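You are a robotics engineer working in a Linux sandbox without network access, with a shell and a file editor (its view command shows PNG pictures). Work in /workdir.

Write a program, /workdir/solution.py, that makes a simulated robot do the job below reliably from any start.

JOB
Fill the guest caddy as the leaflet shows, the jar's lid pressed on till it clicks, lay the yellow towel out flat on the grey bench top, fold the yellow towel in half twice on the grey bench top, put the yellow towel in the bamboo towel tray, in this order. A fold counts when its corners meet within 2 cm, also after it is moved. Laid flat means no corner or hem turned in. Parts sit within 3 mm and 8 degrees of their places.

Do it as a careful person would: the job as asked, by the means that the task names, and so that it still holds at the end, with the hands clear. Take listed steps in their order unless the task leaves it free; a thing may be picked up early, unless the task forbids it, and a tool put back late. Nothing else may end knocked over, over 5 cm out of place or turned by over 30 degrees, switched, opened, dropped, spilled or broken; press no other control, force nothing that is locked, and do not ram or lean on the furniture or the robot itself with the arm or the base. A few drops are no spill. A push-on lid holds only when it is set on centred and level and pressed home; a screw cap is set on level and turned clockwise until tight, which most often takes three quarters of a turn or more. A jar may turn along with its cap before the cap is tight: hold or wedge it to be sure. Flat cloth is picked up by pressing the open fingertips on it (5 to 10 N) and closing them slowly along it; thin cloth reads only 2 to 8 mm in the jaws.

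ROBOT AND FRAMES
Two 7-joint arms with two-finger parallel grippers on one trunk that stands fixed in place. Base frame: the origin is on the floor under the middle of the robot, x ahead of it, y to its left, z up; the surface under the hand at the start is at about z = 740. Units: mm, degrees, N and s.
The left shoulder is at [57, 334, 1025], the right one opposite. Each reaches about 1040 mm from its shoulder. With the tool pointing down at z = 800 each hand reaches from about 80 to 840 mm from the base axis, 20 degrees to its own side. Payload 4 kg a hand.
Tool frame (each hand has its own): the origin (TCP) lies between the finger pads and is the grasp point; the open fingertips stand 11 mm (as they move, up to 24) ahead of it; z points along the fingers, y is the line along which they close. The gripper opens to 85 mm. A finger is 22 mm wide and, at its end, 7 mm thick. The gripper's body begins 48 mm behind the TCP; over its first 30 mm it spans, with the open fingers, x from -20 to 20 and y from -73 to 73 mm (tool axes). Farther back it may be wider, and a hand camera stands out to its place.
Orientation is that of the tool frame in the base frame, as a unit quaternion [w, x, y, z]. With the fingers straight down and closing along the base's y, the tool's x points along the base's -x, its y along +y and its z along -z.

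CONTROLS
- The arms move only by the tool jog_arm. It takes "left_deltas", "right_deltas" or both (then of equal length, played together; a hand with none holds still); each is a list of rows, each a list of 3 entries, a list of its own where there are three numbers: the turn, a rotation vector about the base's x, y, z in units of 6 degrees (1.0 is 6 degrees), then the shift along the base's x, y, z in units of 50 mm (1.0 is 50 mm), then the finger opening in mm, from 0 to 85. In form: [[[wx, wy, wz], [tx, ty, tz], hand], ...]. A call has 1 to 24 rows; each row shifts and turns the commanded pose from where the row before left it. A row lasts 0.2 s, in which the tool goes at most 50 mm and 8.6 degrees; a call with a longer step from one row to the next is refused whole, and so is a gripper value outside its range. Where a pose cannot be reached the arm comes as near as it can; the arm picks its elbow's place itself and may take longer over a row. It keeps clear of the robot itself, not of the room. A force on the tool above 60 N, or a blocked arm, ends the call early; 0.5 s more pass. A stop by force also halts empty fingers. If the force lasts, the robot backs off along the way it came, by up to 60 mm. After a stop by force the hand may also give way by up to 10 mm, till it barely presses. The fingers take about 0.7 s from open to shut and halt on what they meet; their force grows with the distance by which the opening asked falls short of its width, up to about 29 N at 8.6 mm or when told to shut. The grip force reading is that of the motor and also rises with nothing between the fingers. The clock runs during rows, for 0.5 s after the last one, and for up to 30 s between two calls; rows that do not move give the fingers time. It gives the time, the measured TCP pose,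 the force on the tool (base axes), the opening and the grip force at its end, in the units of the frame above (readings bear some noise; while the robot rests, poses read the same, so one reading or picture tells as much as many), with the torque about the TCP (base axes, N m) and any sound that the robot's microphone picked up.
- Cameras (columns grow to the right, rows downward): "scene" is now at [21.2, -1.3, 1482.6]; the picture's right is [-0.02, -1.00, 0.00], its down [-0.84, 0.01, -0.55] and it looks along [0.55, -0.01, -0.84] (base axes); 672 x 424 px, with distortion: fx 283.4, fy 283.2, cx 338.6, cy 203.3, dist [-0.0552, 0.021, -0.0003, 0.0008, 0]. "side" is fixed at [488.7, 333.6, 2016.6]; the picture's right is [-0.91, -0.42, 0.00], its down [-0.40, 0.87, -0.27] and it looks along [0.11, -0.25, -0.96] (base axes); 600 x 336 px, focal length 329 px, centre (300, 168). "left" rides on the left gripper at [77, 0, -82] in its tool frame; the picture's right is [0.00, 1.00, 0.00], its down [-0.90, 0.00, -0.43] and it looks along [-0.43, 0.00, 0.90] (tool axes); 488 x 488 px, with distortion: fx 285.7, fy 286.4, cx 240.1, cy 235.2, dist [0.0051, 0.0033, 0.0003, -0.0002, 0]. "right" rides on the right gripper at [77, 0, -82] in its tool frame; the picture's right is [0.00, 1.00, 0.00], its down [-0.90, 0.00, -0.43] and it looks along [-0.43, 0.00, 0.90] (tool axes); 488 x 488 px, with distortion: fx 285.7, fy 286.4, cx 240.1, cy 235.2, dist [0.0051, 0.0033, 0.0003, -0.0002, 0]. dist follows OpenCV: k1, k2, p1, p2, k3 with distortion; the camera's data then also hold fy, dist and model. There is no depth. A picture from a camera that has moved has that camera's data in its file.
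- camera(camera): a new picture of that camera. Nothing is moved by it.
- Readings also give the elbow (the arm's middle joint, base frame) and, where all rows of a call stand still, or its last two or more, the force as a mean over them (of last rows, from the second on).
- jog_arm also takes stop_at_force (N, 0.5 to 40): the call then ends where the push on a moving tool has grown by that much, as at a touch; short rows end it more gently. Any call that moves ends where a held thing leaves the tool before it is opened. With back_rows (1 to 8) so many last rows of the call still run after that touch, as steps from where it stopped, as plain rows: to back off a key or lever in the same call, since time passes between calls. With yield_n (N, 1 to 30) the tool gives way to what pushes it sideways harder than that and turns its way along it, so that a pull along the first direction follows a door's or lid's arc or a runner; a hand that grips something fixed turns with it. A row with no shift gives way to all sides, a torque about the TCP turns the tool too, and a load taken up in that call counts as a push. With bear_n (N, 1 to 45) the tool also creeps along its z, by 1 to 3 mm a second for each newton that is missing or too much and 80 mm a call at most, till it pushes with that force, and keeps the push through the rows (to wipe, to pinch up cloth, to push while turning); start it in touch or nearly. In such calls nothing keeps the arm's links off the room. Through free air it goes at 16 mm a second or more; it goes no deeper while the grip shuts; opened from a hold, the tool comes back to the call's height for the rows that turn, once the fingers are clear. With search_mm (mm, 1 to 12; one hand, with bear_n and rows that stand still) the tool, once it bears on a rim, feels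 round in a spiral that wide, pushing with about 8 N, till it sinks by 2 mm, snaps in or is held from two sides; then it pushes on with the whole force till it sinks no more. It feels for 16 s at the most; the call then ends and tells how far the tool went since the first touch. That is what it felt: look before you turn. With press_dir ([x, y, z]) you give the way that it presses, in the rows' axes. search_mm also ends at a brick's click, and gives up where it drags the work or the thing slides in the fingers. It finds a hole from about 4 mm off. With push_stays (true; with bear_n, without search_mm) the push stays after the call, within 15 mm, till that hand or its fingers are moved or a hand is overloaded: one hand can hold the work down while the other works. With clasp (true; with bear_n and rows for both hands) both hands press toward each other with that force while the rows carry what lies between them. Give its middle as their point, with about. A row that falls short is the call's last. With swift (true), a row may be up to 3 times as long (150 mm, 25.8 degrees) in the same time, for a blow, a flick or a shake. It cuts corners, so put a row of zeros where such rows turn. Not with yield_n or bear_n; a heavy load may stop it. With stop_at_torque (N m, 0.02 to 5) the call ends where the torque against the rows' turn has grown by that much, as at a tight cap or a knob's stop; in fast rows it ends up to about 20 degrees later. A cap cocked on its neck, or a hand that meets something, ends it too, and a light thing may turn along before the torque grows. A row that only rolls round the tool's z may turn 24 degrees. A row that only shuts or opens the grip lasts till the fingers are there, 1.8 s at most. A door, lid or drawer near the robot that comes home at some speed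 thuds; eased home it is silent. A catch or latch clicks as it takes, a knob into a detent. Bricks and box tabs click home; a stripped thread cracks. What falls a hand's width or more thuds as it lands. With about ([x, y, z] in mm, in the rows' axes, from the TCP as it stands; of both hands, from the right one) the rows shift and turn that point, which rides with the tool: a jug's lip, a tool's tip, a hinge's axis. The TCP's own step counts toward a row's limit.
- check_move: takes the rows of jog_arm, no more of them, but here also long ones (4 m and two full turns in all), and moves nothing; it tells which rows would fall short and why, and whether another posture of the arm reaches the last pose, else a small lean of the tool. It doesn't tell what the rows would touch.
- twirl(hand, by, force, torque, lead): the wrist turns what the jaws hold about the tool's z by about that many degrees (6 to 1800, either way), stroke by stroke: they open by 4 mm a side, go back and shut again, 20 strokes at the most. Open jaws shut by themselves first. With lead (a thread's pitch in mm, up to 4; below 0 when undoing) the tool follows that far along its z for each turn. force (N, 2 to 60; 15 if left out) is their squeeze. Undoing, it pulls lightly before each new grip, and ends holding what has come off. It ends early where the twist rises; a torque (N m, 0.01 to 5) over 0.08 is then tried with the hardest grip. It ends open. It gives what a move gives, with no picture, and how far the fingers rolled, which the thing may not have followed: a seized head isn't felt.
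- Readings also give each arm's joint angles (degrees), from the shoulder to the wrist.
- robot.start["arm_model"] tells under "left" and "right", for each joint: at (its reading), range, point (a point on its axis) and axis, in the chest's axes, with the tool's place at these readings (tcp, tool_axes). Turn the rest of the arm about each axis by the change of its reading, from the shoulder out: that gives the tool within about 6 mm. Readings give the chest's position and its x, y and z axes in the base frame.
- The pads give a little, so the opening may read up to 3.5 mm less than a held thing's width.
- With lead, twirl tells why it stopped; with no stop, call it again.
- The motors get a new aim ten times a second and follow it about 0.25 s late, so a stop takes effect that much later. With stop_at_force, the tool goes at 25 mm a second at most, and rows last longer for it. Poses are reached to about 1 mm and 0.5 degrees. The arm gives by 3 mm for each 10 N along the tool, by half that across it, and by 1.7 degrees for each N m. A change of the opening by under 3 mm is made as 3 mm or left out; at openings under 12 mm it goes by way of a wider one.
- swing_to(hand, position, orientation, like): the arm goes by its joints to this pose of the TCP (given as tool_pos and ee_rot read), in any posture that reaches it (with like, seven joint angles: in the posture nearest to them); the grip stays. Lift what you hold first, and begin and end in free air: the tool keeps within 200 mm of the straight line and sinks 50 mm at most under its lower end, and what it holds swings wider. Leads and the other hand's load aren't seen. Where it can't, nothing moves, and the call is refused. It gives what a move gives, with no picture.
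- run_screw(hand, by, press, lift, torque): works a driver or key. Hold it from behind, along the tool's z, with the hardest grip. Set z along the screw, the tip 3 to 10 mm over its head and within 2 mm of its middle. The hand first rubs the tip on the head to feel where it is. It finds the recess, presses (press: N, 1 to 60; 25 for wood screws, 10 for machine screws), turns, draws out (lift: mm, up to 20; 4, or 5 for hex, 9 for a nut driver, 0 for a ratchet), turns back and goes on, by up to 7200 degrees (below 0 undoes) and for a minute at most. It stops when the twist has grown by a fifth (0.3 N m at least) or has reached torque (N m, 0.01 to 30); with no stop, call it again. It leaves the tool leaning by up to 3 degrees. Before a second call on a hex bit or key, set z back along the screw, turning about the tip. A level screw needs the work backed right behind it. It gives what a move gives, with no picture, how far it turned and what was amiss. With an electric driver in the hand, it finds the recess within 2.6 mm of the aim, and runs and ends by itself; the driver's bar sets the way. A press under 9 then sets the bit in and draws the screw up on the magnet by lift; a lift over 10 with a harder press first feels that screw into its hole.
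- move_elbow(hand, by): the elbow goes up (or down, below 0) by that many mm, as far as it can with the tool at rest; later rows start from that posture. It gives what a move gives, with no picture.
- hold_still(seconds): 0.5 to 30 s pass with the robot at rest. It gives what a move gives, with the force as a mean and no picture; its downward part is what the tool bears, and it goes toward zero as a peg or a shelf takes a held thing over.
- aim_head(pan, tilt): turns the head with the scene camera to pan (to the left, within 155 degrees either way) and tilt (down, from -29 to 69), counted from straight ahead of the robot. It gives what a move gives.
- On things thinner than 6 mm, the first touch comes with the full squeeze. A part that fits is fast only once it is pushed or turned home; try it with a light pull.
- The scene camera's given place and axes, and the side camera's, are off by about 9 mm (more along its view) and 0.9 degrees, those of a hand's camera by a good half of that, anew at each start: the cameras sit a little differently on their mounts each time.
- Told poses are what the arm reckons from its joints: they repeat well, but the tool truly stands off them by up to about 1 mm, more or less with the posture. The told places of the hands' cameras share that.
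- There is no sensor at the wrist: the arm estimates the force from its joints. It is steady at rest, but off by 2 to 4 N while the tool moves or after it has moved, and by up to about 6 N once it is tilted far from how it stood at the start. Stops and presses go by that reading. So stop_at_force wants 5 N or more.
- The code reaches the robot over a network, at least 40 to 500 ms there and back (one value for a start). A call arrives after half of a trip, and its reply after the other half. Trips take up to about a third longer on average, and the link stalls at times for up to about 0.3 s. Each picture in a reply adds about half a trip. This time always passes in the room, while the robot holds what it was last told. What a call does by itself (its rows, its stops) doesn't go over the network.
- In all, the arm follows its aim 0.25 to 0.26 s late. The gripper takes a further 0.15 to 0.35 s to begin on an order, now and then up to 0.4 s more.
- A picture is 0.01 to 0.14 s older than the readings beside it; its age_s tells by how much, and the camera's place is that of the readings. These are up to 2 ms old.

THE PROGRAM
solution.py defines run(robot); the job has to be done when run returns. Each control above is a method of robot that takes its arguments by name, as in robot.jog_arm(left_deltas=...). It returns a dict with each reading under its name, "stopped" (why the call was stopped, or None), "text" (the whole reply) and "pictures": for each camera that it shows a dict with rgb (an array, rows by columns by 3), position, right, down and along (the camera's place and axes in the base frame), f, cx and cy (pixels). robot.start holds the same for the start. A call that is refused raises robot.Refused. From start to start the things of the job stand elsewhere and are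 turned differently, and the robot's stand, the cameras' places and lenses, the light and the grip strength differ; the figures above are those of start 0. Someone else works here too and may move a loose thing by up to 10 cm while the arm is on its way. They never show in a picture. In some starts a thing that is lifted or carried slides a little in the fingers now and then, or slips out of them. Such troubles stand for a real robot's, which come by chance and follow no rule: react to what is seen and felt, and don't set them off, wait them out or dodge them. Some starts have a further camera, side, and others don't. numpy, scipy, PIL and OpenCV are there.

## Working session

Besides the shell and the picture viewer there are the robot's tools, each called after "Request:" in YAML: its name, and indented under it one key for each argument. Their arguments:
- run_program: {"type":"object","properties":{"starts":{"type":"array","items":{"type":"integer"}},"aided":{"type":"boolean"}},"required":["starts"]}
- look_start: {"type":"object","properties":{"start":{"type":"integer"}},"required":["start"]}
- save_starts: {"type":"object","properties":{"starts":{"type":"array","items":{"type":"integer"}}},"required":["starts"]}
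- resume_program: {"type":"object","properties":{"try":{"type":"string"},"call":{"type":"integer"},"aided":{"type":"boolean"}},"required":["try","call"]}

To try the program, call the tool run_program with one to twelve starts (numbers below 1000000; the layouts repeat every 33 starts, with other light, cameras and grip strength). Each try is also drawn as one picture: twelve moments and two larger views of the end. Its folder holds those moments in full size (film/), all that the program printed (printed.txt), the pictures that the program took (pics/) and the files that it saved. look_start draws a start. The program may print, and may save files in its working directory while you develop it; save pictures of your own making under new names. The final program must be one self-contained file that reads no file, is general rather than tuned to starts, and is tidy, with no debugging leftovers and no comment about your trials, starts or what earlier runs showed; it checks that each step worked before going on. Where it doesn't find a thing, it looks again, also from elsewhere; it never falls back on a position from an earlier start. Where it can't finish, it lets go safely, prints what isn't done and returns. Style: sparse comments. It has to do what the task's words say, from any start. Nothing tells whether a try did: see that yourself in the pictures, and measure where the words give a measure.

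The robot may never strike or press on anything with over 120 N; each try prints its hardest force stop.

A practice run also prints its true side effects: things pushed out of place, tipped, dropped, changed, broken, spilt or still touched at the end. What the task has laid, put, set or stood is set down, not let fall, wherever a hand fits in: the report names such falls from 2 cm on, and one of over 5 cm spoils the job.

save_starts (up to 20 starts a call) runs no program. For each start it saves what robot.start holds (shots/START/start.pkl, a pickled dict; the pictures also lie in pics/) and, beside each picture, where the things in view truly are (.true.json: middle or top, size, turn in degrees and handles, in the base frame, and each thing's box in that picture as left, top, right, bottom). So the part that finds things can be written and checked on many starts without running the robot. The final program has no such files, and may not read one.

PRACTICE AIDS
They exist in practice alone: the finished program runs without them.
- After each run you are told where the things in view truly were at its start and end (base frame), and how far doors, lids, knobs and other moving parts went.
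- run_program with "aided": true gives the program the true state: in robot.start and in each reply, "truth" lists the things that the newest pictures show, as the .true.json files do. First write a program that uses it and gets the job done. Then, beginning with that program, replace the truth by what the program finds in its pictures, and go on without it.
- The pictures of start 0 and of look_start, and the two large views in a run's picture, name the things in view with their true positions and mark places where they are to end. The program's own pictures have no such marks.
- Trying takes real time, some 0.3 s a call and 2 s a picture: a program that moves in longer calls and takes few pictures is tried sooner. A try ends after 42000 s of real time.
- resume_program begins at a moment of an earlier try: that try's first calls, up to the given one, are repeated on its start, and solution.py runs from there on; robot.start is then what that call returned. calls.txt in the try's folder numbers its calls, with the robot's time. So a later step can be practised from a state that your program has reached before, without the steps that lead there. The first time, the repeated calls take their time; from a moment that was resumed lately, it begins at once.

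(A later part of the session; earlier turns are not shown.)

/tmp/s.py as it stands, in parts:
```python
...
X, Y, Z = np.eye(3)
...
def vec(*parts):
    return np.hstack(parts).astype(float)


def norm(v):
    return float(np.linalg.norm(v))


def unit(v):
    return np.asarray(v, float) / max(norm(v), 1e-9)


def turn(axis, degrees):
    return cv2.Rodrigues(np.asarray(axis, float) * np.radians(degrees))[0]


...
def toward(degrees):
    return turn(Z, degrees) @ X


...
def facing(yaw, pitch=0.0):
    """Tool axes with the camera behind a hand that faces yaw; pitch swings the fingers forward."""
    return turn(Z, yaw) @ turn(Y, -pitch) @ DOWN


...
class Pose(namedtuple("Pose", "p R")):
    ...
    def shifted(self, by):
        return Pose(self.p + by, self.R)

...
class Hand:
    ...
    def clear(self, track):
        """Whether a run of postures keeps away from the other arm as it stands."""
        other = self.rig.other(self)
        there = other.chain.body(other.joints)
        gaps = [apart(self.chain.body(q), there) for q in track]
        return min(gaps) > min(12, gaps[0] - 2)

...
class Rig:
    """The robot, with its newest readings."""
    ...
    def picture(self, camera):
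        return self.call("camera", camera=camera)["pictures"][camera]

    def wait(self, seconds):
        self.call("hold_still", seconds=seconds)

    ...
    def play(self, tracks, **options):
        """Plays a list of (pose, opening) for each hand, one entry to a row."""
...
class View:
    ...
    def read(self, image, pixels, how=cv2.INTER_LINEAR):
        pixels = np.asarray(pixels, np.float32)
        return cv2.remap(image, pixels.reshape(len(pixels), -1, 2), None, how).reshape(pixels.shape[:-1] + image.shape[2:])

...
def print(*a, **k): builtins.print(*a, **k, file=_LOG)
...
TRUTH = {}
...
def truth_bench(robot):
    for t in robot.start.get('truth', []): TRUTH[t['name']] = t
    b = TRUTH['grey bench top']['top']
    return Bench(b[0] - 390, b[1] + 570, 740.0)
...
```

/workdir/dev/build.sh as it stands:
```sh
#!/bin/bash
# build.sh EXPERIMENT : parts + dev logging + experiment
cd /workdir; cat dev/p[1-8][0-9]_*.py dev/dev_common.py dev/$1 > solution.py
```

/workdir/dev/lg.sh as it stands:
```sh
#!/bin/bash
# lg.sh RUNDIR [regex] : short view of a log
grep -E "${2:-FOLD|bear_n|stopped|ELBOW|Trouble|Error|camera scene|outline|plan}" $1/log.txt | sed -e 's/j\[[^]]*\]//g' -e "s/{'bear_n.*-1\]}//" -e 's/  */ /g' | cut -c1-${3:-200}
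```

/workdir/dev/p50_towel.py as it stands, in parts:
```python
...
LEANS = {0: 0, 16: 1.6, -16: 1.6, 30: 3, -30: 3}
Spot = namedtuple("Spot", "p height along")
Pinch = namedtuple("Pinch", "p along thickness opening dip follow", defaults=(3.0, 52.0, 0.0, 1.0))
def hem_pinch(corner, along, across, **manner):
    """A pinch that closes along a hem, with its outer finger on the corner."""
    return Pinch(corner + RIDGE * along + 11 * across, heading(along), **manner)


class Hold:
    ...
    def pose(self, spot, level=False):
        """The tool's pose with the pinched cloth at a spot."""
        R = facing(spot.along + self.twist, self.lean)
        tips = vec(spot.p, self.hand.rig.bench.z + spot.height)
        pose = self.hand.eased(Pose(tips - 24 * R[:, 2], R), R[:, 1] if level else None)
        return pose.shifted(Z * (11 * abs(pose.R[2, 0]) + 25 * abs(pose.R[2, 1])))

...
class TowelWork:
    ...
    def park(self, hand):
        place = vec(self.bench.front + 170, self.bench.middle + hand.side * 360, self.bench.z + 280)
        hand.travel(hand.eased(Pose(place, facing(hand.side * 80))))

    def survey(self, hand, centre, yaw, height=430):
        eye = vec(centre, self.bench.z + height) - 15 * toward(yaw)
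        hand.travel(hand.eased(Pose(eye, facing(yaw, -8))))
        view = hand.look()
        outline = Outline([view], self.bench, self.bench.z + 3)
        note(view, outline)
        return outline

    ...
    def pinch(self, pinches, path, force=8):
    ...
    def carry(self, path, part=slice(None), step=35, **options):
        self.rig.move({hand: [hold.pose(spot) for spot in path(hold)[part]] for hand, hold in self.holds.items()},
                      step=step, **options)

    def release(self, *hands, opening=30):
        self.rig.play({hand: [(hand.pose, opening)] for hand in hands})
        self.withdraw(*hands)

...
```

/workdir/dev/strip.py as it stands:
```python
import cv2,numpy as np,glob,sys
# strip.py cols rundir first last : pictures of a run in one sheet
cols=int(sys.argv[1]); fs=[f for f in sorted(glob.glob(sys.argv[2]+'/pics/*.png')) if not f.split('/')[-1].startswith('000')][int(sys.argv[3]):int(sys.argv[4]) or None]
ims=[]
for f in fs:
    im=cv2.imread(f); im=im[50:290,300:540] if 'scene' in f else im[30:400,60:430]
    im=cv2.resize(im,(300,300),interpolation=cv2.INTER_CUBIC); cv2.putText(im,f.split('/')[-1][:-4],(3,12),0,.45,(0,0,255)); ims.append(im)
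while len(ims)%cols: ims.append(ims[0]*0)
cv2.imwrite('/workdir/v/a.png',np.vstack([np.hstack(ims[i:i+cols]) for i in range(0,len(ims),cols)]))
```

```bash
cd /workdir; dev/lg.sh runs/022_start11 'FOLD|bear|camera [rs]|Trouble|outline' 200; python3 dev/strip.py 5 runs/022_start11 1 0; cut -d' ' -f1,4 runs/022_start11/calls.txt | tail -n +59 | tr '\n' ';'
```

```text
#4 jog_a t=151.6 w=180 l [487.1 -37.2 767.5] F[-0.2 -1.5 8.1] o6.0 r [ 489.1 -306.5 768.3] F[-0.8 -1.6 7.8] o5.5 
#7 camera scene ('[[317, -14, 769], [313, -312, 767], [307, -316, 768], [288, -27, 772]]', 0.1, 965.0)
#9 camera scene ('[[312, -16, 743], [314, -315, 743], [298, -317, 743], [299, -24, 755]]', 0.21, 904.0)
#14 camera right ('[[316, -16, 743], [316, -315, 743], [302, -318, 745], [303, -23, 756]]', 0.52, 774.0)
#15 camera scene ('[[316, -16, 743], [316, -315, 743], [302, -318, 745], [303, -23, 756]]', 0.52, 774.0)
FOLD1 [-13. -7.] [-14. -3.]
#19 jog_a t=181.5 w=377 l [ 484. -152.7 770.3] F[-1.3 0.4 9.8] o7.7 r [ 328.4 -149.1 771. ] F[ 1.2 1.5 10.5] o7.9 
#23 camera right ('[[309, -85, 803], [321, -106, 766], [309, -100, 780], [300, -68, 821]]', 0.11, 941.0)
#25 camera right ('[[311, -92, 752], [325, -99, 743], [313, -106, 743], [301, -89, 769]]', 0.13, 882.0)
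#31 camera right ('[[310, -116, 753], [326, -110, 743], [312, -122, 743], [299, -127, 767]]', 0.26, 782.0)
 outline area 32831 blind 0.20 [ 512. -277.] a91 s55/125 [ 511. -122.] a101 s179/33 [ 331. -107.] a104 s16/179 [ 300. -140.] a134 s134/24
FOLD2 [[-16.0, -6.0], [0.0, 0.0], [-14.0, -12.0], [-27.0, -17.0]]
59 jog_arm;60 jog_arm;61 jog_arm;62 jog_arm;63 jog_arm;64 hold_still;65 camera;66 jog_arm;67 camera;68 jog_arm;69 jog_arm;70 jog_arm;71 camera;72 camera;73 camera;74 jog_arm;75 jog_arm;76 jog_arm;77 jog_arm;78 jog_arm;79 hold_still;80 camera;81 camera;82 jog_arm;83 camera;84 jog_arm;85 jog_arm;86 jog_arm;87 jog_arm;88 jog_arm;89 camera;
```

View /workdir/v/a.png

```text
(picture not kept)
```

```bash
cd /workdir; python3 - <<'E'
s=open('dev/p50_towel.py').read()
s=s.replace('Spot = namedtuple("Spot", "p height along")','Spot = namedtuple("Spot", "p height along tilt", defaults=(0.0,))')
s=s.replace("R = facing(spot.along + self.twist, self.lean)","R = turn(toward(spot.along + 90), -spot.tilt) @ facing(spot.along + self.twist, self.lean)")
s=s.replace("return pose.shifted(Z * (11 * abs(pose.R[2, 0]) + 25 * abs(pose.R[2, 1])))","return pose.shifted(Z * 11 * np.abs(pose.R[2, :2]).sum())")
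open('dev/p50_towel.py','w').write(s)
E
cat > dev/x10.py <<'E'
SHOW_TOWEL=True
def corners(): return np.array(TRUTH['yellow towel']['own_corners'],float)[:,:2]
@guarded
def run(robot):
    rig=Rig(robot); b=rig.bench=truth_bench(robot); L,R=rig.hands
    w=TowelWork(rig,b.middle-170); mock='V' in os.environ; x,y=X[:2],Y[:2]
    c=np.array([[685,-21],[687,-315],[289,-322],[288,-27.]])
    P={L:Pinch((c[0]+c[3])/2-12*y,0,3,62,0,0),R:Pinch((c[1]+c[2])/2+12*y,0,3,62,0,0)}
    st=[(540,120,10),(660,205,75),(660,185,75),(640,150,75),(595,130,75),(530,70,55),(480,26,25)]
    path=lambda hold:[Spot(vec(xx,-172+hold.hand.side*135),h,0,t) for xx,h,t in st]
    w.pinch(P,path); w.carry(path,slice(2),step=30); rig.wait(1); rig.picture('scene'); rig.picture('right'); print('FOLD tilt',L.pose.R[:,2],R.pose.R[:,2]); w.carry(path,slice(2,5),step=15); rig.picture('scene')
    w.carry(path,slice(5,None),step=20); w.release(L,R,opening=50)
    rig.picture('scene')
    d=corners() if not mock else np.array([[660,-25],[660,-320],[660,-320],[660,-25.]]); print('FOLD1',d[3]-d[0],d[2]-d[1])
E
dev/build.sh x10.py; V=0 N=11 python3 dev/mock.py 11 | grep -E "LIMIT|ARMS|plan|Error|Trouble|FOLD"
```

```text
   plan 4.9 [('right', -90, 0), ('left', 90, 0)]
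FOLD tilt [ 1.  -0.  -0.3] [ 0.9 -0.  -0.4]
FOLD1 [0. 0.] [0. 0.]
```

Request:
resume_program:
  try: "018_start11"
  call: 58
  aided: true

```text
start 11: the program ran to its end; ended at 178 s after 16 calls; force stops 0; side effects: none; picture: runs/023_start11/film.png
truly, at the start (base frame, mm): walnut guest caddy middle [614.0, 190.0, 753.0], turned -112.0 degrees; green shampoo bottle middle [730.0, 430.0, 786.0], turned -86.0 degrees; yellow conditioner bottle middle [723.0, 519.0, 786.0], turned -86.0 degrees; blue shower gel bottle middle [733.0, 385.0, 786.0], turned -86.0 degrees; pink body milk bottle middle [727.0, 475.0, 786.0], turned -86.0 degrees; cotton pad jar middle [655.0, 494.0, 769.0], turned -86.0 degrees; white tumbler middle [662.0, 399.0, 785.0], turned -86.0 degrees; guest soap dish middle [523.0, 472.0, 754.0], turned -86.0 degrees; lavender soap bar middle [588.0, 484.0, 758.0], turned -86.0 degrees; wooden jar lid middle [592.0, 394.0, 754.0], turned -86.0 degrees; yellow towel middle [622.0, -98.0, 762.0], its own corners [[636.0, 6.0, 743.0], [538.0, -87.0, 754.0], [489.0, -192.0, 744.0], [680.0, -18.0, 766.0]], 25% lying open; grey bench top top [600.0, -10.0, 740.0], turned -90.0 degrees; bamboo towel tray top [630.0, -450.0, 746.0], turned -90.0 degrees; cream toiletries tray middle [624.0, 442.0, 746.0], turned -86.0 degrees
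truly, at the end (base frame, mm): walnut guest caddy middle [614.0, 190.0, 753.0], turned -112.0 degrees; green shampoo bottle middle [730.0, 430.0, 786.0], turned -86.0 degrees; yellow conditioner bottle middle [723.0, 519.0, 786.0], turned -86.0 degrees; blue shower gel bottle middle [733.0, 385.0, 786.0], turned -86.0 degrees; pink body milk bottle middle [727.0, 475.0, 786.0], turned -86.0 degrees; cotton pad jar middle [655.0, 494.0, 769.0], turned -86.0 degrees; white tumbler middle [662.0, 399.0, 785.0], turned -86.0 degrees; guest soap dish middle [523.0, 472.0, 754.0], turned -86.0 degrees; lavender soap bar middle [588.0, 484.0, 758.0], turned -86.0 degrees; wooden jar lid middle [592.0, 394.0, 754.0], turned -86.0 degrees; yellow towel middle [558.0, -171.0, 747.0], its own corners [[649.0, -21.0, 743.0], [647.0, -320.0, 743.0], [622.0, -317.0, 743.0], [613.0, -22.0, 743.0]], 50% lying open; grey bench top top [600.0, -10.0, 740.0], turned -90.0 degrees; bamboo towel tray top [630.0, -450.0, 746.0], turned -90.0 degrees; bamboo towel tray middle [630.0, -450.0, 754.0], turned -90.0 degrees
```

```bash
cd /workdir; dev/lg.sh runs/023_start11 'FOLD|bear|camera [s]|Trouble|outline|ELBOW' 200; python3 dev/strip.py 5 runs/023_start11 1 0; cut -d' ' -f1,4 runs/023_start11/calls.txt | tail -n +59 | tr '\n' ';'
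```

```text
#6 jog_a t=163.2 w=197 l [486.6 -37. 767.5] F[ 0.7 -1.2 8.1] o4.1 r [ 489.1 -306.8 768. ] F[ 0.7 -1.3 7.3] o6.7 
#9 camera scene ('[[697, -25, 777], [680, -322, 783], [656, -319, 767], [645, -29, 772]]', 0.13, 957.0)
FOLD tilt [ 1. 0. -0.3] [ 0.9 0. -0.4]
#12 camera scene ('[[685, -23, 743], [681, -320, 743], [653, -317, 743], [646, -23, 743]]', 0.27, 887.0)
#16 camera scene ('[[649, -21, 743], [647, -320, 743], [622, -317, 743], [613, -22, 743]]', 0.5, 771.0)
FOLD1 [-36. -1.] [-25. 3.]
59 jog_arm;60 swing_to;61 swing_to;62 jog_arm;63 jog_arm;64 jog_arm;65 jog_arm;66 hold_still;67 camera;68 camera;69 jog_arm;70 camera;71 jog_arm;72 jog_arm;73 jog_arm;74 camera;
```

View /workdir/v/a.png

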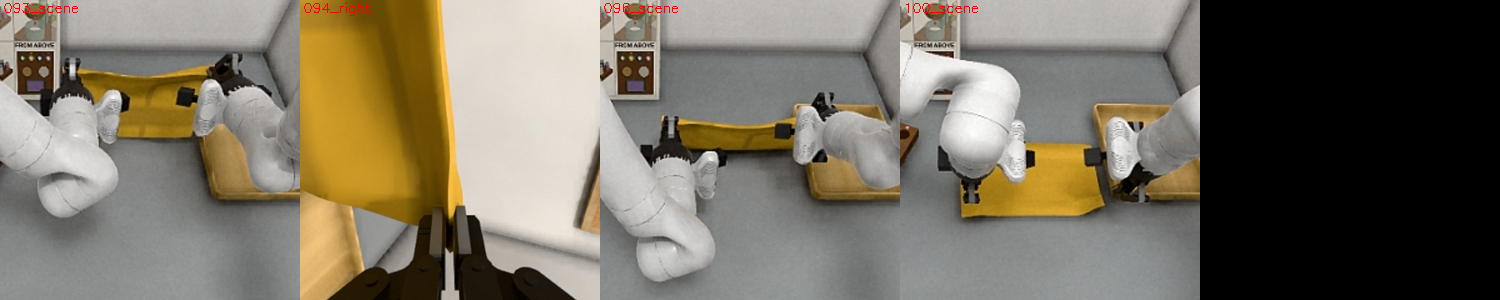

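```bash
cd /workdir; cat > dev/x10.py <<'E'
SHOW_TOWEL=True
def corners(): return np.array(TRUTH['yellow towel']['own_corners'],float)[:,:2]
def fold(w,P,goals,tops):
    rig=w.rig
    def at(st): return lambda hold:[Spot(goals[hold.hand]+a*toward(hold.pinch.along)[:2],tops[hold.hand]+h,hold.pinch.along) for a,h in st]
    def path(hold):
        pinch=hold.pinch; start=pinch.p+22*toward(pinch.along)[:2]; run=at([(-57,0)])(hold)[0].p-start; n=norm(run)+30
        return [Spot(start+t*run,tops[hold.hand]+10+lift*n,pinch.along) for t,lift in ((0.04,0.08),(0.38,0.37),(0.6,0.37),(0.92,0.1),(1,0))]+at([(15,10)])(hold)
    w.pinch(P,path,10); w.carry(path,slice(3),step=25); w.carry(path,slice(3,5),step=20)
    rig.picture('right')
    rig.play({h:[(h.pose,30)] for h in P})
    w.carry(at([(-52,45)]))
    for h in P: rig.picture(h.name)
    for h in P: h.grip=0
    w.carry(at([(-112,45),(-112,30),(-112,1.5)]),step=20)
    w.carry(at([(-80,1.5),(-58,19),(-42,21),(-18,9),(8,6),(14,60)]),step=9)
    for h in P: rig.picture(h.name)
    w.holds.clear()
@guarded
def run(robot):
    rig=Rig(robot); b=rig.bench=truth_bench(robot); L,R=rig.hands
    w=TowelWork(rig,b.middle-170); mock='V' in os.environ; x,y=X[:2],Y[:2]
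    c=np.array([[685,-21],[687,-315],[289,-322],[288,-27.]])
    u=unit(c[1]-c[0]); v=unit(c[3]-c[0])
    fold(w,{L:hem_pinch(c[0],v,u),R:hem_pinch(c[1],v,-u)},{L:c[3]+12*u,R:c[2]-12*u},{L:12,R:12})
    d=corners() if not mock else c[[3,2,2,3]]; print('FOLD1',d[0]-d[3],d[1]-d[2])
    if max(norm(d[0]-d[3]),norm(d[1]-d[2]))>14: return
    l,r=(d[0]+d[3])/2,(d[1]+d[2])/2
    fold(w,{R:Pinch(l-24*y+15*x,-90,6,64,5),L:Pinch(l-24*y+172*x,-90,6,64,5)},{R:r+15*x,L:r+172*x},{R:24,L:34})
    w.park(L)
    if not mock: w.survey(R,vec(400,-240),-60,230); d=corners(); print('FOLD2',(d-d[1]).tolist())
E
dev/build.sh x10.py; V=0 N=11 python3 dev/mock.py 11 | grep -E "LIMIT|ARMS|plan|Error|Trouble|FOLD"
```

```text
   plan 2.2 [('right', 90, 0), ('left', -90, 0)]
FOLD1 [0. 0.] [0. 0.]
   plan 5.7 [('right', 90, 0), ('left', 90, -30)]
    raise Trouble(f"the {self.name} hand has no safe way to {goal.p.round()}")
Trouble: the right hand has no safe way to [303. -49. 849.]
    raise Trouble(f"the {self.name} hand has no safe way to {goal.p.round()}")
Trouble: the right hand has no safe way to [303. -49. 849.]
```

```bash
cd /workdir; ls; ls dev; wc -l dev/p*.py dev/x10.py dev/old_p50.py; cat dev/build.sh
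```

```text
dev
pics
runs
shots
solution.py
start0
v
base0.py
build.sh
cal0.npy
cal1.npy
dev_common.py
exp.py
fake3.py
fake8.py
g.sh
geo0.py
kin0.py
lg.sh
mock.py
mockall.sh
mont.py
off.py
old_p50.py
ov.py
p10_core.py
p20_vision.py
p25_bench.py
p30_parts.py
p35_caddy.py
p40_outline.py
p50_towel.py
strip.py
t1.py
t10.py
t11.py
t12.py
t13.py
t2.py
t3.py
t4.py
t5.py
t6.py
t7.py
t8.py
t9.py
x1.py
x10.py
x2.py
x3.py
x4.py
x5.py
x6.py
x7.py
x8.py
x9.py
xlib.py
  472 dev/p10_core.py
  142 dev/p20_vision.py
   20 dev/p25_bench.py
  228 dev/p30_parts.py
  285 dev/p35_caddy.py
   88 dev/p40_outline.py
  156 dev/p50_towel.py
   31 dev/x10.py
  190 dev/old_p50.py
 1612 total
#!/bin/bash
# build.sh EXPERIMENT : parts + dev logging + experiment
cd /workdir; cat dev/p[1-8][0-9]_*.py dev/dev_common.py dev/$1 > solution.py
```

```bash
cd /workdir; cat dev/p10_core.py
```

```text
"""Fills the guest caddy, then lays out, folds and puts away the yellow towel.

Lengths are in mm and angles in degrees, in the base frame unless a name says otherwise.
"""
import copy
import functools
import itertools
from collections import namedtuple

import cv2
import numpy as np
from scipy.ndimage import gaussian_filter1d, maximum_filter1d, minimum_filter1d
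from scipy.optimize import least_squares
from scipy.spatial.transform import Rotation

X, Y, Z = np.eye(3)
DOWN = np.diag([-1.0, 1.0, -1.0])
BENCH_WIDTH, BENCH_DEPTH = 1140.0, 780.0
CAMERA_AT = np.array([77.0, 0.0, -82.0])
CAMERA_TILT = 25.5
JOINT_STEP = 10.0
TOOL_BALLS = np.array([[0, 0, -260, 48], [0, 0, -210, 46], [0, 0, -165, 46], [0, 0, -120, 42], [0, 30, -70, 36],
                       [0, -30, -70, 36], [0, 22, -20, 22], [0, -22, -20, 22], [0, 14, 10, 15], [0, -14, 10, 15],
                       [82, 0, -93, 32], [52, 24, -180, 28], [52, -24, -180, 28]], float)


class Trouble(Exception):
    """A step did not work out."""


# ---------------------------------------------------------------- geometry

def vec(*parts):
    return np.hstack(parts).astype(float)


def norm(v):
    return float(np.linalg.norm(v))


def unit(v):
    return np.asarray(v, float) / max(norm(v), 1e-9)


def turn(axis, degrees):
    return cv2.Rodrigues(np.asarray(axis, float) * np.radians(degrees))[0]


def rotvec(R):
    return Rotation.from_matrix(R).as_rotvec(degrees=True)


def heading(v):
    return float(np.degrees(np.arctan2(v[1], v[0])))


def toward(degrees):
    return turn(Z, degrees) @ X


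def wrap(degrees, period=360.0):
    return (degrees + period / 2) % period - period / 2


def orthonormal(M):
    u, _, v = np.linalg.svd(M)
    return u @ v


def facing(yaw, pitch=0.0):
    """Tool axes with the camera behind a hand that faces yaw; pitch swings the fingers forward."""
    return turn(Z, yaw) @ turn(Y, -pitch) @ DOWN


def tip_ahead(opening):
    return float(np.interp(opening, [0, 20, 40, 60, 85], [24, 24, 22.5, 19, 11]))


class Pose(namedtuple("Pose", "p R")):
    def __matmul__(self, other):
        return Pose(self.p + self.R @ other.p, self.R @ other.R)

    def inverse(self):
        return Pose(-self.R.T @ self.p, self.R.T)

    def apply(self, points):
        return np.asarray(points, float) @ self.R.T + self.p

    def shifted(self, by):
        return Pose(self.p + by, self.R)

    def at_height(self, z):
        return Pose(vec(self.p[:2], z), self.R)

    def blend(self, other, t):
        return Pose(self.p + t * (other.p - self.p), turn(rotvec(other.R @ self.R.T), t) @ self.R)

    def steps_to(self, other, step, angle):
        return max(norm(other.p - self.p) / step, norm(rotvec(other.R @ self.R.T)) / angle)

    @property
    def yaw(self):
        return heading(self.R[:, 0])


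def standing(x, y, z, yaw=0.0):
    return Pose(vec(x, y, z), turn(Z, yaw))


# ---------------------------------------------------------------- arms

class Chain:
    """Kinematics of one arm."""

    def __init__(self, model, chest):
        self.limits = np.array(model["range"], float)
        self.at = np.array(model["at"], float)
        self.points = np.array(model["point"], float) + chest
        self.axes = np.array([unit(a) for a in model["axis"]])
        self.tool = Pose(vec(model["tcp"]) + chest, orthonormal(np.array(model["tool_axes"]).T))
        self.upright, points, axes = self.forward(np.zeros(7))
        self.signs = np.sign(axes.sum(1))
        self.shoulder = vec(points[0, :2], points[1, 2])
        self.lengths = np.diff(vec(points[1::2, 2], self.upright.p[2]))

    def forward(self, q):
        R, t, points, axes = np.eye(3), np.zeros(3), [], []
        for point, axis, angle in zip(self.points, self.axes, q - self.at):
            points.append(R @ point + t)
            axes.append(R @ axis)
            R = R @ turn(axis, angle)
            t = points[-1] - R @ point
        return Pose(t, R) @ self.tool, np.array(points), np.array(axes)

    def settle(self, q, goal, rounds):
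        """Least joint motion onto a pose, as the arm's own controller makes it."""
        for _ in range(rounds):
            pose, points, axes = self.forward(q)
            error = np.concatenate([goal.p - pose.p, 300 * cv2.Rodrigues(goal.R @ pose.R.T)[0].ravel()])
            if norm(error) < 1:
                break
            J = np.vstack([np.cross(axes, pose.p - points).T, 300 * axes.T])
            q = q + np.degrees(J.T @ np.linalg.solve(J @ J.T + 50 * np.eye(6), error))
        return q, norm(error)

    def follow(self, q, poses):
        """Joint angles along straight moves through the poses, or None if out of reach."""
        track, here = [q], self.forward(q)[0]
        for goal in poses:
            count = int(here.steps_to(goal, 40, 10)) + 1
            for i in range(count):
                q, error = self.settle(q, here.blend(goal, (i + 1) / count), 5)
                if error > 3:
                    return None
                track.append(q)
            here = goal
        return track

    def stations(self, q, poses):
        """Joint angles at each of the poses in turn."""
        return [q := self.follow(q, [pose])[-1] for pose in poses]

    def postures(self, goal):
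        """Joint angles that reach a pose, for several places of the elbow."""
        upper, fore, hand = self.lengths
        wrist = goal.p - hand * goal.R[:, 2] - self.shoulder
        span = norm(wrist)
        if not 240 < span < upper + fore - 0.5:
            return
        along = wrist / span
        up = unit(Z - along * along[2])
        foot = (upper ** 2 - fore ** 2 + span ** 2) / (2 * span)
        for swivel in range(-75, 76, 15):
            elbow = along * foot + turn(along, swivel) @ up * np.sqrt(upper ** 2 - foot ** 2)
            u, f = unit(elbow), unit(wrist - elbow)
            bend = np.degrees(np.arccos(np.clip(u @ f, -1, 1)))
            x = unit(f - u * (u @ f))
            shoulder = np.column_stack([x, np.cross(u, x), u])
            rest = (shoulder @ turn(Y, bend)).T @ goal.R @ self.upright.R.T
            for a, b in itertools.product(self.twists(shoulder), self.twists(rest)):
                q = wrap(vec(a, bend, b) * self.signs)
                if self.margin(q) > 0 and abs(q[0]) < 120 and abs(q[2]) < 130:
                    q, error = self.settle(q, goal, 8)
                    if error < 3:
                        yield q

    @staticmethod
    def twists(R):
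        a = vec(heading(R[:2, 2]), np.degrees(np.arccos(np.clip(R[2, 2], -1, 1))), heading((-R[2, 0], R[2, 1])))
        return a, a * [1, -1, 1] + [180, 0, 180]

    def margin(self, q):
        return min((q - self.limits[:, 0]).min(), (self.limits[:, 1] - q).min())

    def body(self, q):
        """Balls (x, y, z, radius) that stand for the arm and its gripper."""
        pose, points, _ = self.forward(q)
        links = np.vstack([np.linspace(self.shoulder, points[3], 7)[:-1], np.linspace(points[3], points[5], 6)])
        return np.vstack([np.c_[links, np.full(12, 48.0)], np.c_[pose.apply(TOOL_BALLS[:, :3]), TOOL_BALLS[:, 3]]])


def apart(a, b):
    return float((np.linalg.norm(a[:, None, :3] - b[:, :3], axis=2) - a[:, 3:] - b[:, 3]).min())


class Hand:
    """One arm and its gripper."""

    def __init__(self, rig, name):
        self.rig, self.name = rig, name
        self.side = 1 if name == "left" else -1
        self.chain = Chain(rig.state["arm_model"][name], vec(rig.state["chest position"]))
        self.grip = 85.0 if self.opening > 80 else 0.0
        self.mount, self.grey = np.zeros(6), None

    def reading(self, key):
        return self.rig.state[f"{self.name}_{key}"]

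    @property
    def pose(self):
        w, x, y, z = self.reading("ee_rot")
        return Pose(vec(self.reading("tool_pos")), Rotation.from_quat([x, y, z, w]).as_matrix())

    @property
    def joints(self):
        return vec(self.reading("joint angles"))

    @property
    def opening(self):
        return self.reading("opening")

    @property
    def force(self):
        return vec(self.reading("contact_force"))

    def awkwardness(self, q):
        bench = self.rig.bench
        pose, points, _ = self.chain.forward(q)
        elbow, wrist = points[3], points[5]
        gap = min(*bench.room([elbow, wrist, *pose.apply([[0, 0, -150], CAMERA_AT])]) - [50, 46, 42, 25],
                  min(elbow[2], wrist[2]) - bench.z - 100)
        return (max(0, 40 - gap) ** 2 / 120 + max(0, 14 - self.chain.margin(q)) ** 2 / 12
                + max(0, 210 - norm(elbow[:2])) / 10 + max(0, 130 - self.side * elbow[1]) / 40
                + max(0, 10 - abs(q[1])) / 10)

    def strain(self, track):
        """How awkward a run of postures is, not counting a way out of the first; from 10 on it is not safe."""
        if track is None:
            return np.inf
        costs = [self.awkwardness(q) for q in track]
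        while len(costs) > 1 and costs[1] < costs[0] + 0.05:
            del costs[0]
        jump = np.abs(np.diff(track, axis=0)).max() if len(track) > 1 else 0
        return max(costs) + max(0, jump - 22) / 3

    def eased(self, pose, axis=None):
        """The pose, leant about the fingertips just enough to be well within reach."""
        upper, fore, hand = self.chain.lengths
        tips = pose.apply([0, 0, 24])
        axis = unit(np.cross(tips - self.chain.shoulder, Z)) if axis is None else axis
        for lean in sorted(range(-60, 80, 2), key=abs):
            R = turn(axis, lean) @ pose.R
            wrist = tips - (hand + 24) * R[:, 2] - self.chain.shoulder
            span = norm(wrist)
            if 290 < span < 708:
                inner = np.degrees(np.arccos((span ** 2 + fore ** 2 - upper ** 2) / (2 * span * fore)))
                forearm = turn(unit(np.cross(Z, wrist)), inner) @ unit(wrist)
                if forearm @ R[:, 2] > np.cos(np.radians(103)):
                    return Pose(tips - 24 * R[:, 2], R)
        return pose

    def clear(self, track):
        """Whether a run of postures keeps away from the other arm as it stands."""
        other = self.rig.other(self)
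        there = other.chain.body(other.joints)
        gaps = [apart(self.chain.body(q), there) for q in track]
        return min(gaps) > min(12, gaps[0] - 2)

    def ways(self, poses, limit=10.0):
        """Strain and first joint angles of the ways through the poses, best first."""
        found = []
        for q in self.chain.postures(poses[0]):
            if (q[5] > -25 or self.joints[5] < 0) and self.awkwardness(q) < limit:
                strain = max(self.awkwardness(q), self.strain(self.chain.follow(q, poses[1:])))
                if strain < limit:
                    found.append((strain, q))
        return sorted(found, key=lambda way: way[0] + norm(way[1] - self.joints) / 400)

    def can_swing(self, a, b):
        track = [a + (b - a) * t for t in np.linspace(0, 1, int(np.abs(b - a).max() / 10) + 2)]
        places = np.array([self.chain.forward(q)[0].p for q in track])
        line = np.linspace(places[0], places[-1], len(places))
        return (self.strain(track) < 10 and self.clear(track) and (places - line)[:, 2].min() > -20
                and np.linalg.norm(places - line, axis=1).max() < 70)

    def swing(self, goal, q):
        x, y, z, w = Rotation.from_matrix(goal.R).as_quat()
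        self.rig.call("swing_to", hand=self.name, position=goal.p.tolist(), orientation=[w, x, y, z], like=q.tolist())
        if self.rig.stopped:
            raise Trouble(self.rig.stopped)

    def swing_route(self, a, b, depth=3):
        """Postures that keep a swing from a to b near the straight line."""
        if self.can_swing(a, b):
            return [b]
        if depth == 0:
            return None
        middle = (a + b) / 2
        place = (self.chain.forward(a)[0].p + self.chain.forward(b)[0].p) / 2
        middle, error = self.chain.settle(middle, Pose(place, self.chain.forward(middle)[0].R), 12)
        if error > 3:
            return None
        first, second = self.swing_route(a, middle, depth - 1), self.swing_route(middle, b, depth - 1)
        return first and second and first + second

    def route(self, goal, then=(), heed=True):
        """Strain, arrival posture and swings (none for a straight move) of the best way to a pose."""
        track = self.chain.follow(self.joints, [goal])
        best = np.inf, None, []
        if track is not None and (not heed or self.clear(track)):
            best = max(self.strain(track), self.strain(self.chain.follow(track[-1], then))), track[-1], []
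        for strain, q in self.ways([goal, *then], min(10, best[0] - 1.5)) if best[0] > 2 else ():
            swings = self.swing_route(self.joints, q) if heed else [q]
            if swings:
                return strain + 1.5, q, swings
        return best

    def travel(self, goal, then=(), grip=None):
        """Goes through free air to a pose, in a posture that also suits the poses after it."""
        strain, _, swings = self.route(goal, then)
        if strain >= 10:
            raise Trouble(f"the {self.name} hand has no safe way to {goal.p.round()}")
        for q in swings:
            self.swing(goal if q is swings[-1] else self.chain.forward(q)[0], q)
        if not swings:
            self.move(goal, grip=grip)
        elif grip is not None:
            self.set_grip(grip)

    def move(self, *poses, grip=None, **options):
        if grip is not None:
            self.grip = float(grip)
        self.rig.move({self: poses}, **options)

    def shift(self, by, **options):
        self.move(self.pose.shifted(by), **options)

    def home_in(self, goal, within=0.45, tries=5):
        for _ in range(tries):
            if norm((self.pose.p - goal.p)[:2]) < within and self.pose.steps_to(goal, 1.5, 0.5) < 1:
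                return
            self.move(goal)

        if opening != self.grip:
            self.grip = float(opening)
            self.stay(1)

    def stay(self, rows, **options):
        self.rig.play({self: [(self.pose, self.grip)] * rows}, **options)

    def look(self):
        view = View(self.rig.picture(self.name), self)
        if self.grey is None:
            self.grey = view.grey(self.rig.bench)
        return view

    def look_at(self, target, yaw, pitch, distance):
        """Takes a picture with a point in the middle of the part that the fingers leave free."""
        for aside, more in itertools.product((0, -25, 25, -50, 50), (0, 12, -12, 24)):
            R = facing(yaw + aside, pitch + more)
            pose = Pose(target - R @ (CAMERA_AT + distance * turn(Y, -10) @ Z), R)
            if self.route(pose)[0] < 5:
                self.travel(pose, grip=85)
                return self.look()
        raise Trouble(f"the {self.name} hand cannot look at {target.round()}")


class Rig:
    """The robot, with its newest readings."""

    def __init__(self, robot):
        self.robot = robot
        self.state = dict(robot.start)
        self.stopped, self.text = None, ""
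        self.bench = None
        self.hands = self.left, self.right = Hand(self, "left"), Hand(self, "right")

    def call(self, control, **arguments):
        try:
            reply = getattr(self.robot, control)(**arguments)
        except self.robot.Refused as refusal:
            raise Trouble(f"{control} was refused: {refusal}") from refusal
        self.state.update(reply)
        self.stopped, self.text = reply.get("stopped"), reply.get("text", "")
        return reply

    def picture(self, camera):
        return self.call("camera", camera=camera)["pictures"][camera]

    def wait(self, seconds):
        self.call("hold_still", seconds=seconds)

    def other(self, hand):
        return self.left if hand is self.right else self.right

    def play(self, tracks, **options):
        """Plays a list of (pose, opening) for each hand, one entry to a row."""
        rows = {}
        for hand, track in tracks.items():
            before = [hand.pose] + [pose for pose, _ in track]
            rows[f"{hand.name}_deltas"] = [
                [(rotvec(b.R @ a.R.T) / 6).tolist(), ((b.p - a.p) / 50).tolist(), float(np.clip(opening, 0, 85))]
                for a, (b, opening) in zip(before, track)]
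            hand.grip = float(track[-1][1])
        for first in range(0, len(track), 24):
            self.call("jog_arm", **{key: value[first:first + 24] for key, value in rows.items()}, **options)
            if self.stopped:
                break

    def move(self, paths, step=40.0, angle=8.0, may_stop=False, **options):
        """Moves the hands together, in straight lines through equally many poses."""
        paths = {hand: [hand.pose, *path] for hand, path in paths.items()}
        legs = [max(path[i].steps_to(path[i + 1], step, angle) for path in paths.values())
                for i in range(len(next(iter(paths.values()))) - 1)]
        marks = np.cumsum([0, *np.maximum(legs, 1e-6)])

        def pose_at(hand, time):
            t = np.interp(time, marks, np.arange(len(marks)))
            i = min(int(t), len(legs) - 1)
            return paths[hand][i].blend(paths[hand][i + 1], t - i)

        # Rows that ask for fast joints make the arm throw its elbow outward, so they are shortened.
        times = np.linspace(0, marks[-1], int(np.ceil(marks[-1])) + 1)
        effort = np.ones(len(times) - 1)
        for hand in paths:
            track = [hand.joints]
            for time in times[1:]:
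                track.append(hand.chain.settle(track[-1], pose_at(hand, time), 5)[0])
            effort = np.maximum(effort, np.abs(np.diff(track, axis=0)).max(1) / JOINT_STEP)
        spent = np.cumsum([0, *np.minimum(effort, 4)])
        times = np.interp(np.linspace(0, spent[-1], int(np.ceil(spent[-1] - 1e-6)) + 1)[1:], spent, times)
        self.play({hand: [(pose_at(hand, time), hand.grip) for time in times] for hand in paths}, **options)
        if self.stopped and not may_stop and "stop_at_force" not in options:
            raise Trouble(self.stopped)
        for hand, path in paths.items():
            if not self.stopped and "bear_n" not in options and hand.pose.steps_to(path[-1], 15, 6) > 1:
                raise Trouble(f"the {hand.name} hand fell short of {path[-1].p.round()}")


class Bench:
    """The bench top, which has walls at its sides and back."""

    def __init__(self, front, left, z):
        self.front, self.left, self.z = front, left, z

    @property
    def right(self):
        return self.left - BENCH_WIDTH

    @property
    def middle(self):
        return self.left - BENCH_WIDTH / 2

    def at(self, x, y, height=0.0):
        return vec(self.front + x, self.middle + y, self.z + height)

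    def room(self, points):
        """How far points are from the walls, and from whatever leans on the back one."""
        x, y, z = np.transpose(points)
        back = self.front + np.minimum(BENCH_DEPTH, 585 + 0.7 * (z - self.z))
        return np.minimum(BENCH_WIDTH / 2 - abs(y - self.middle), back - x)
```

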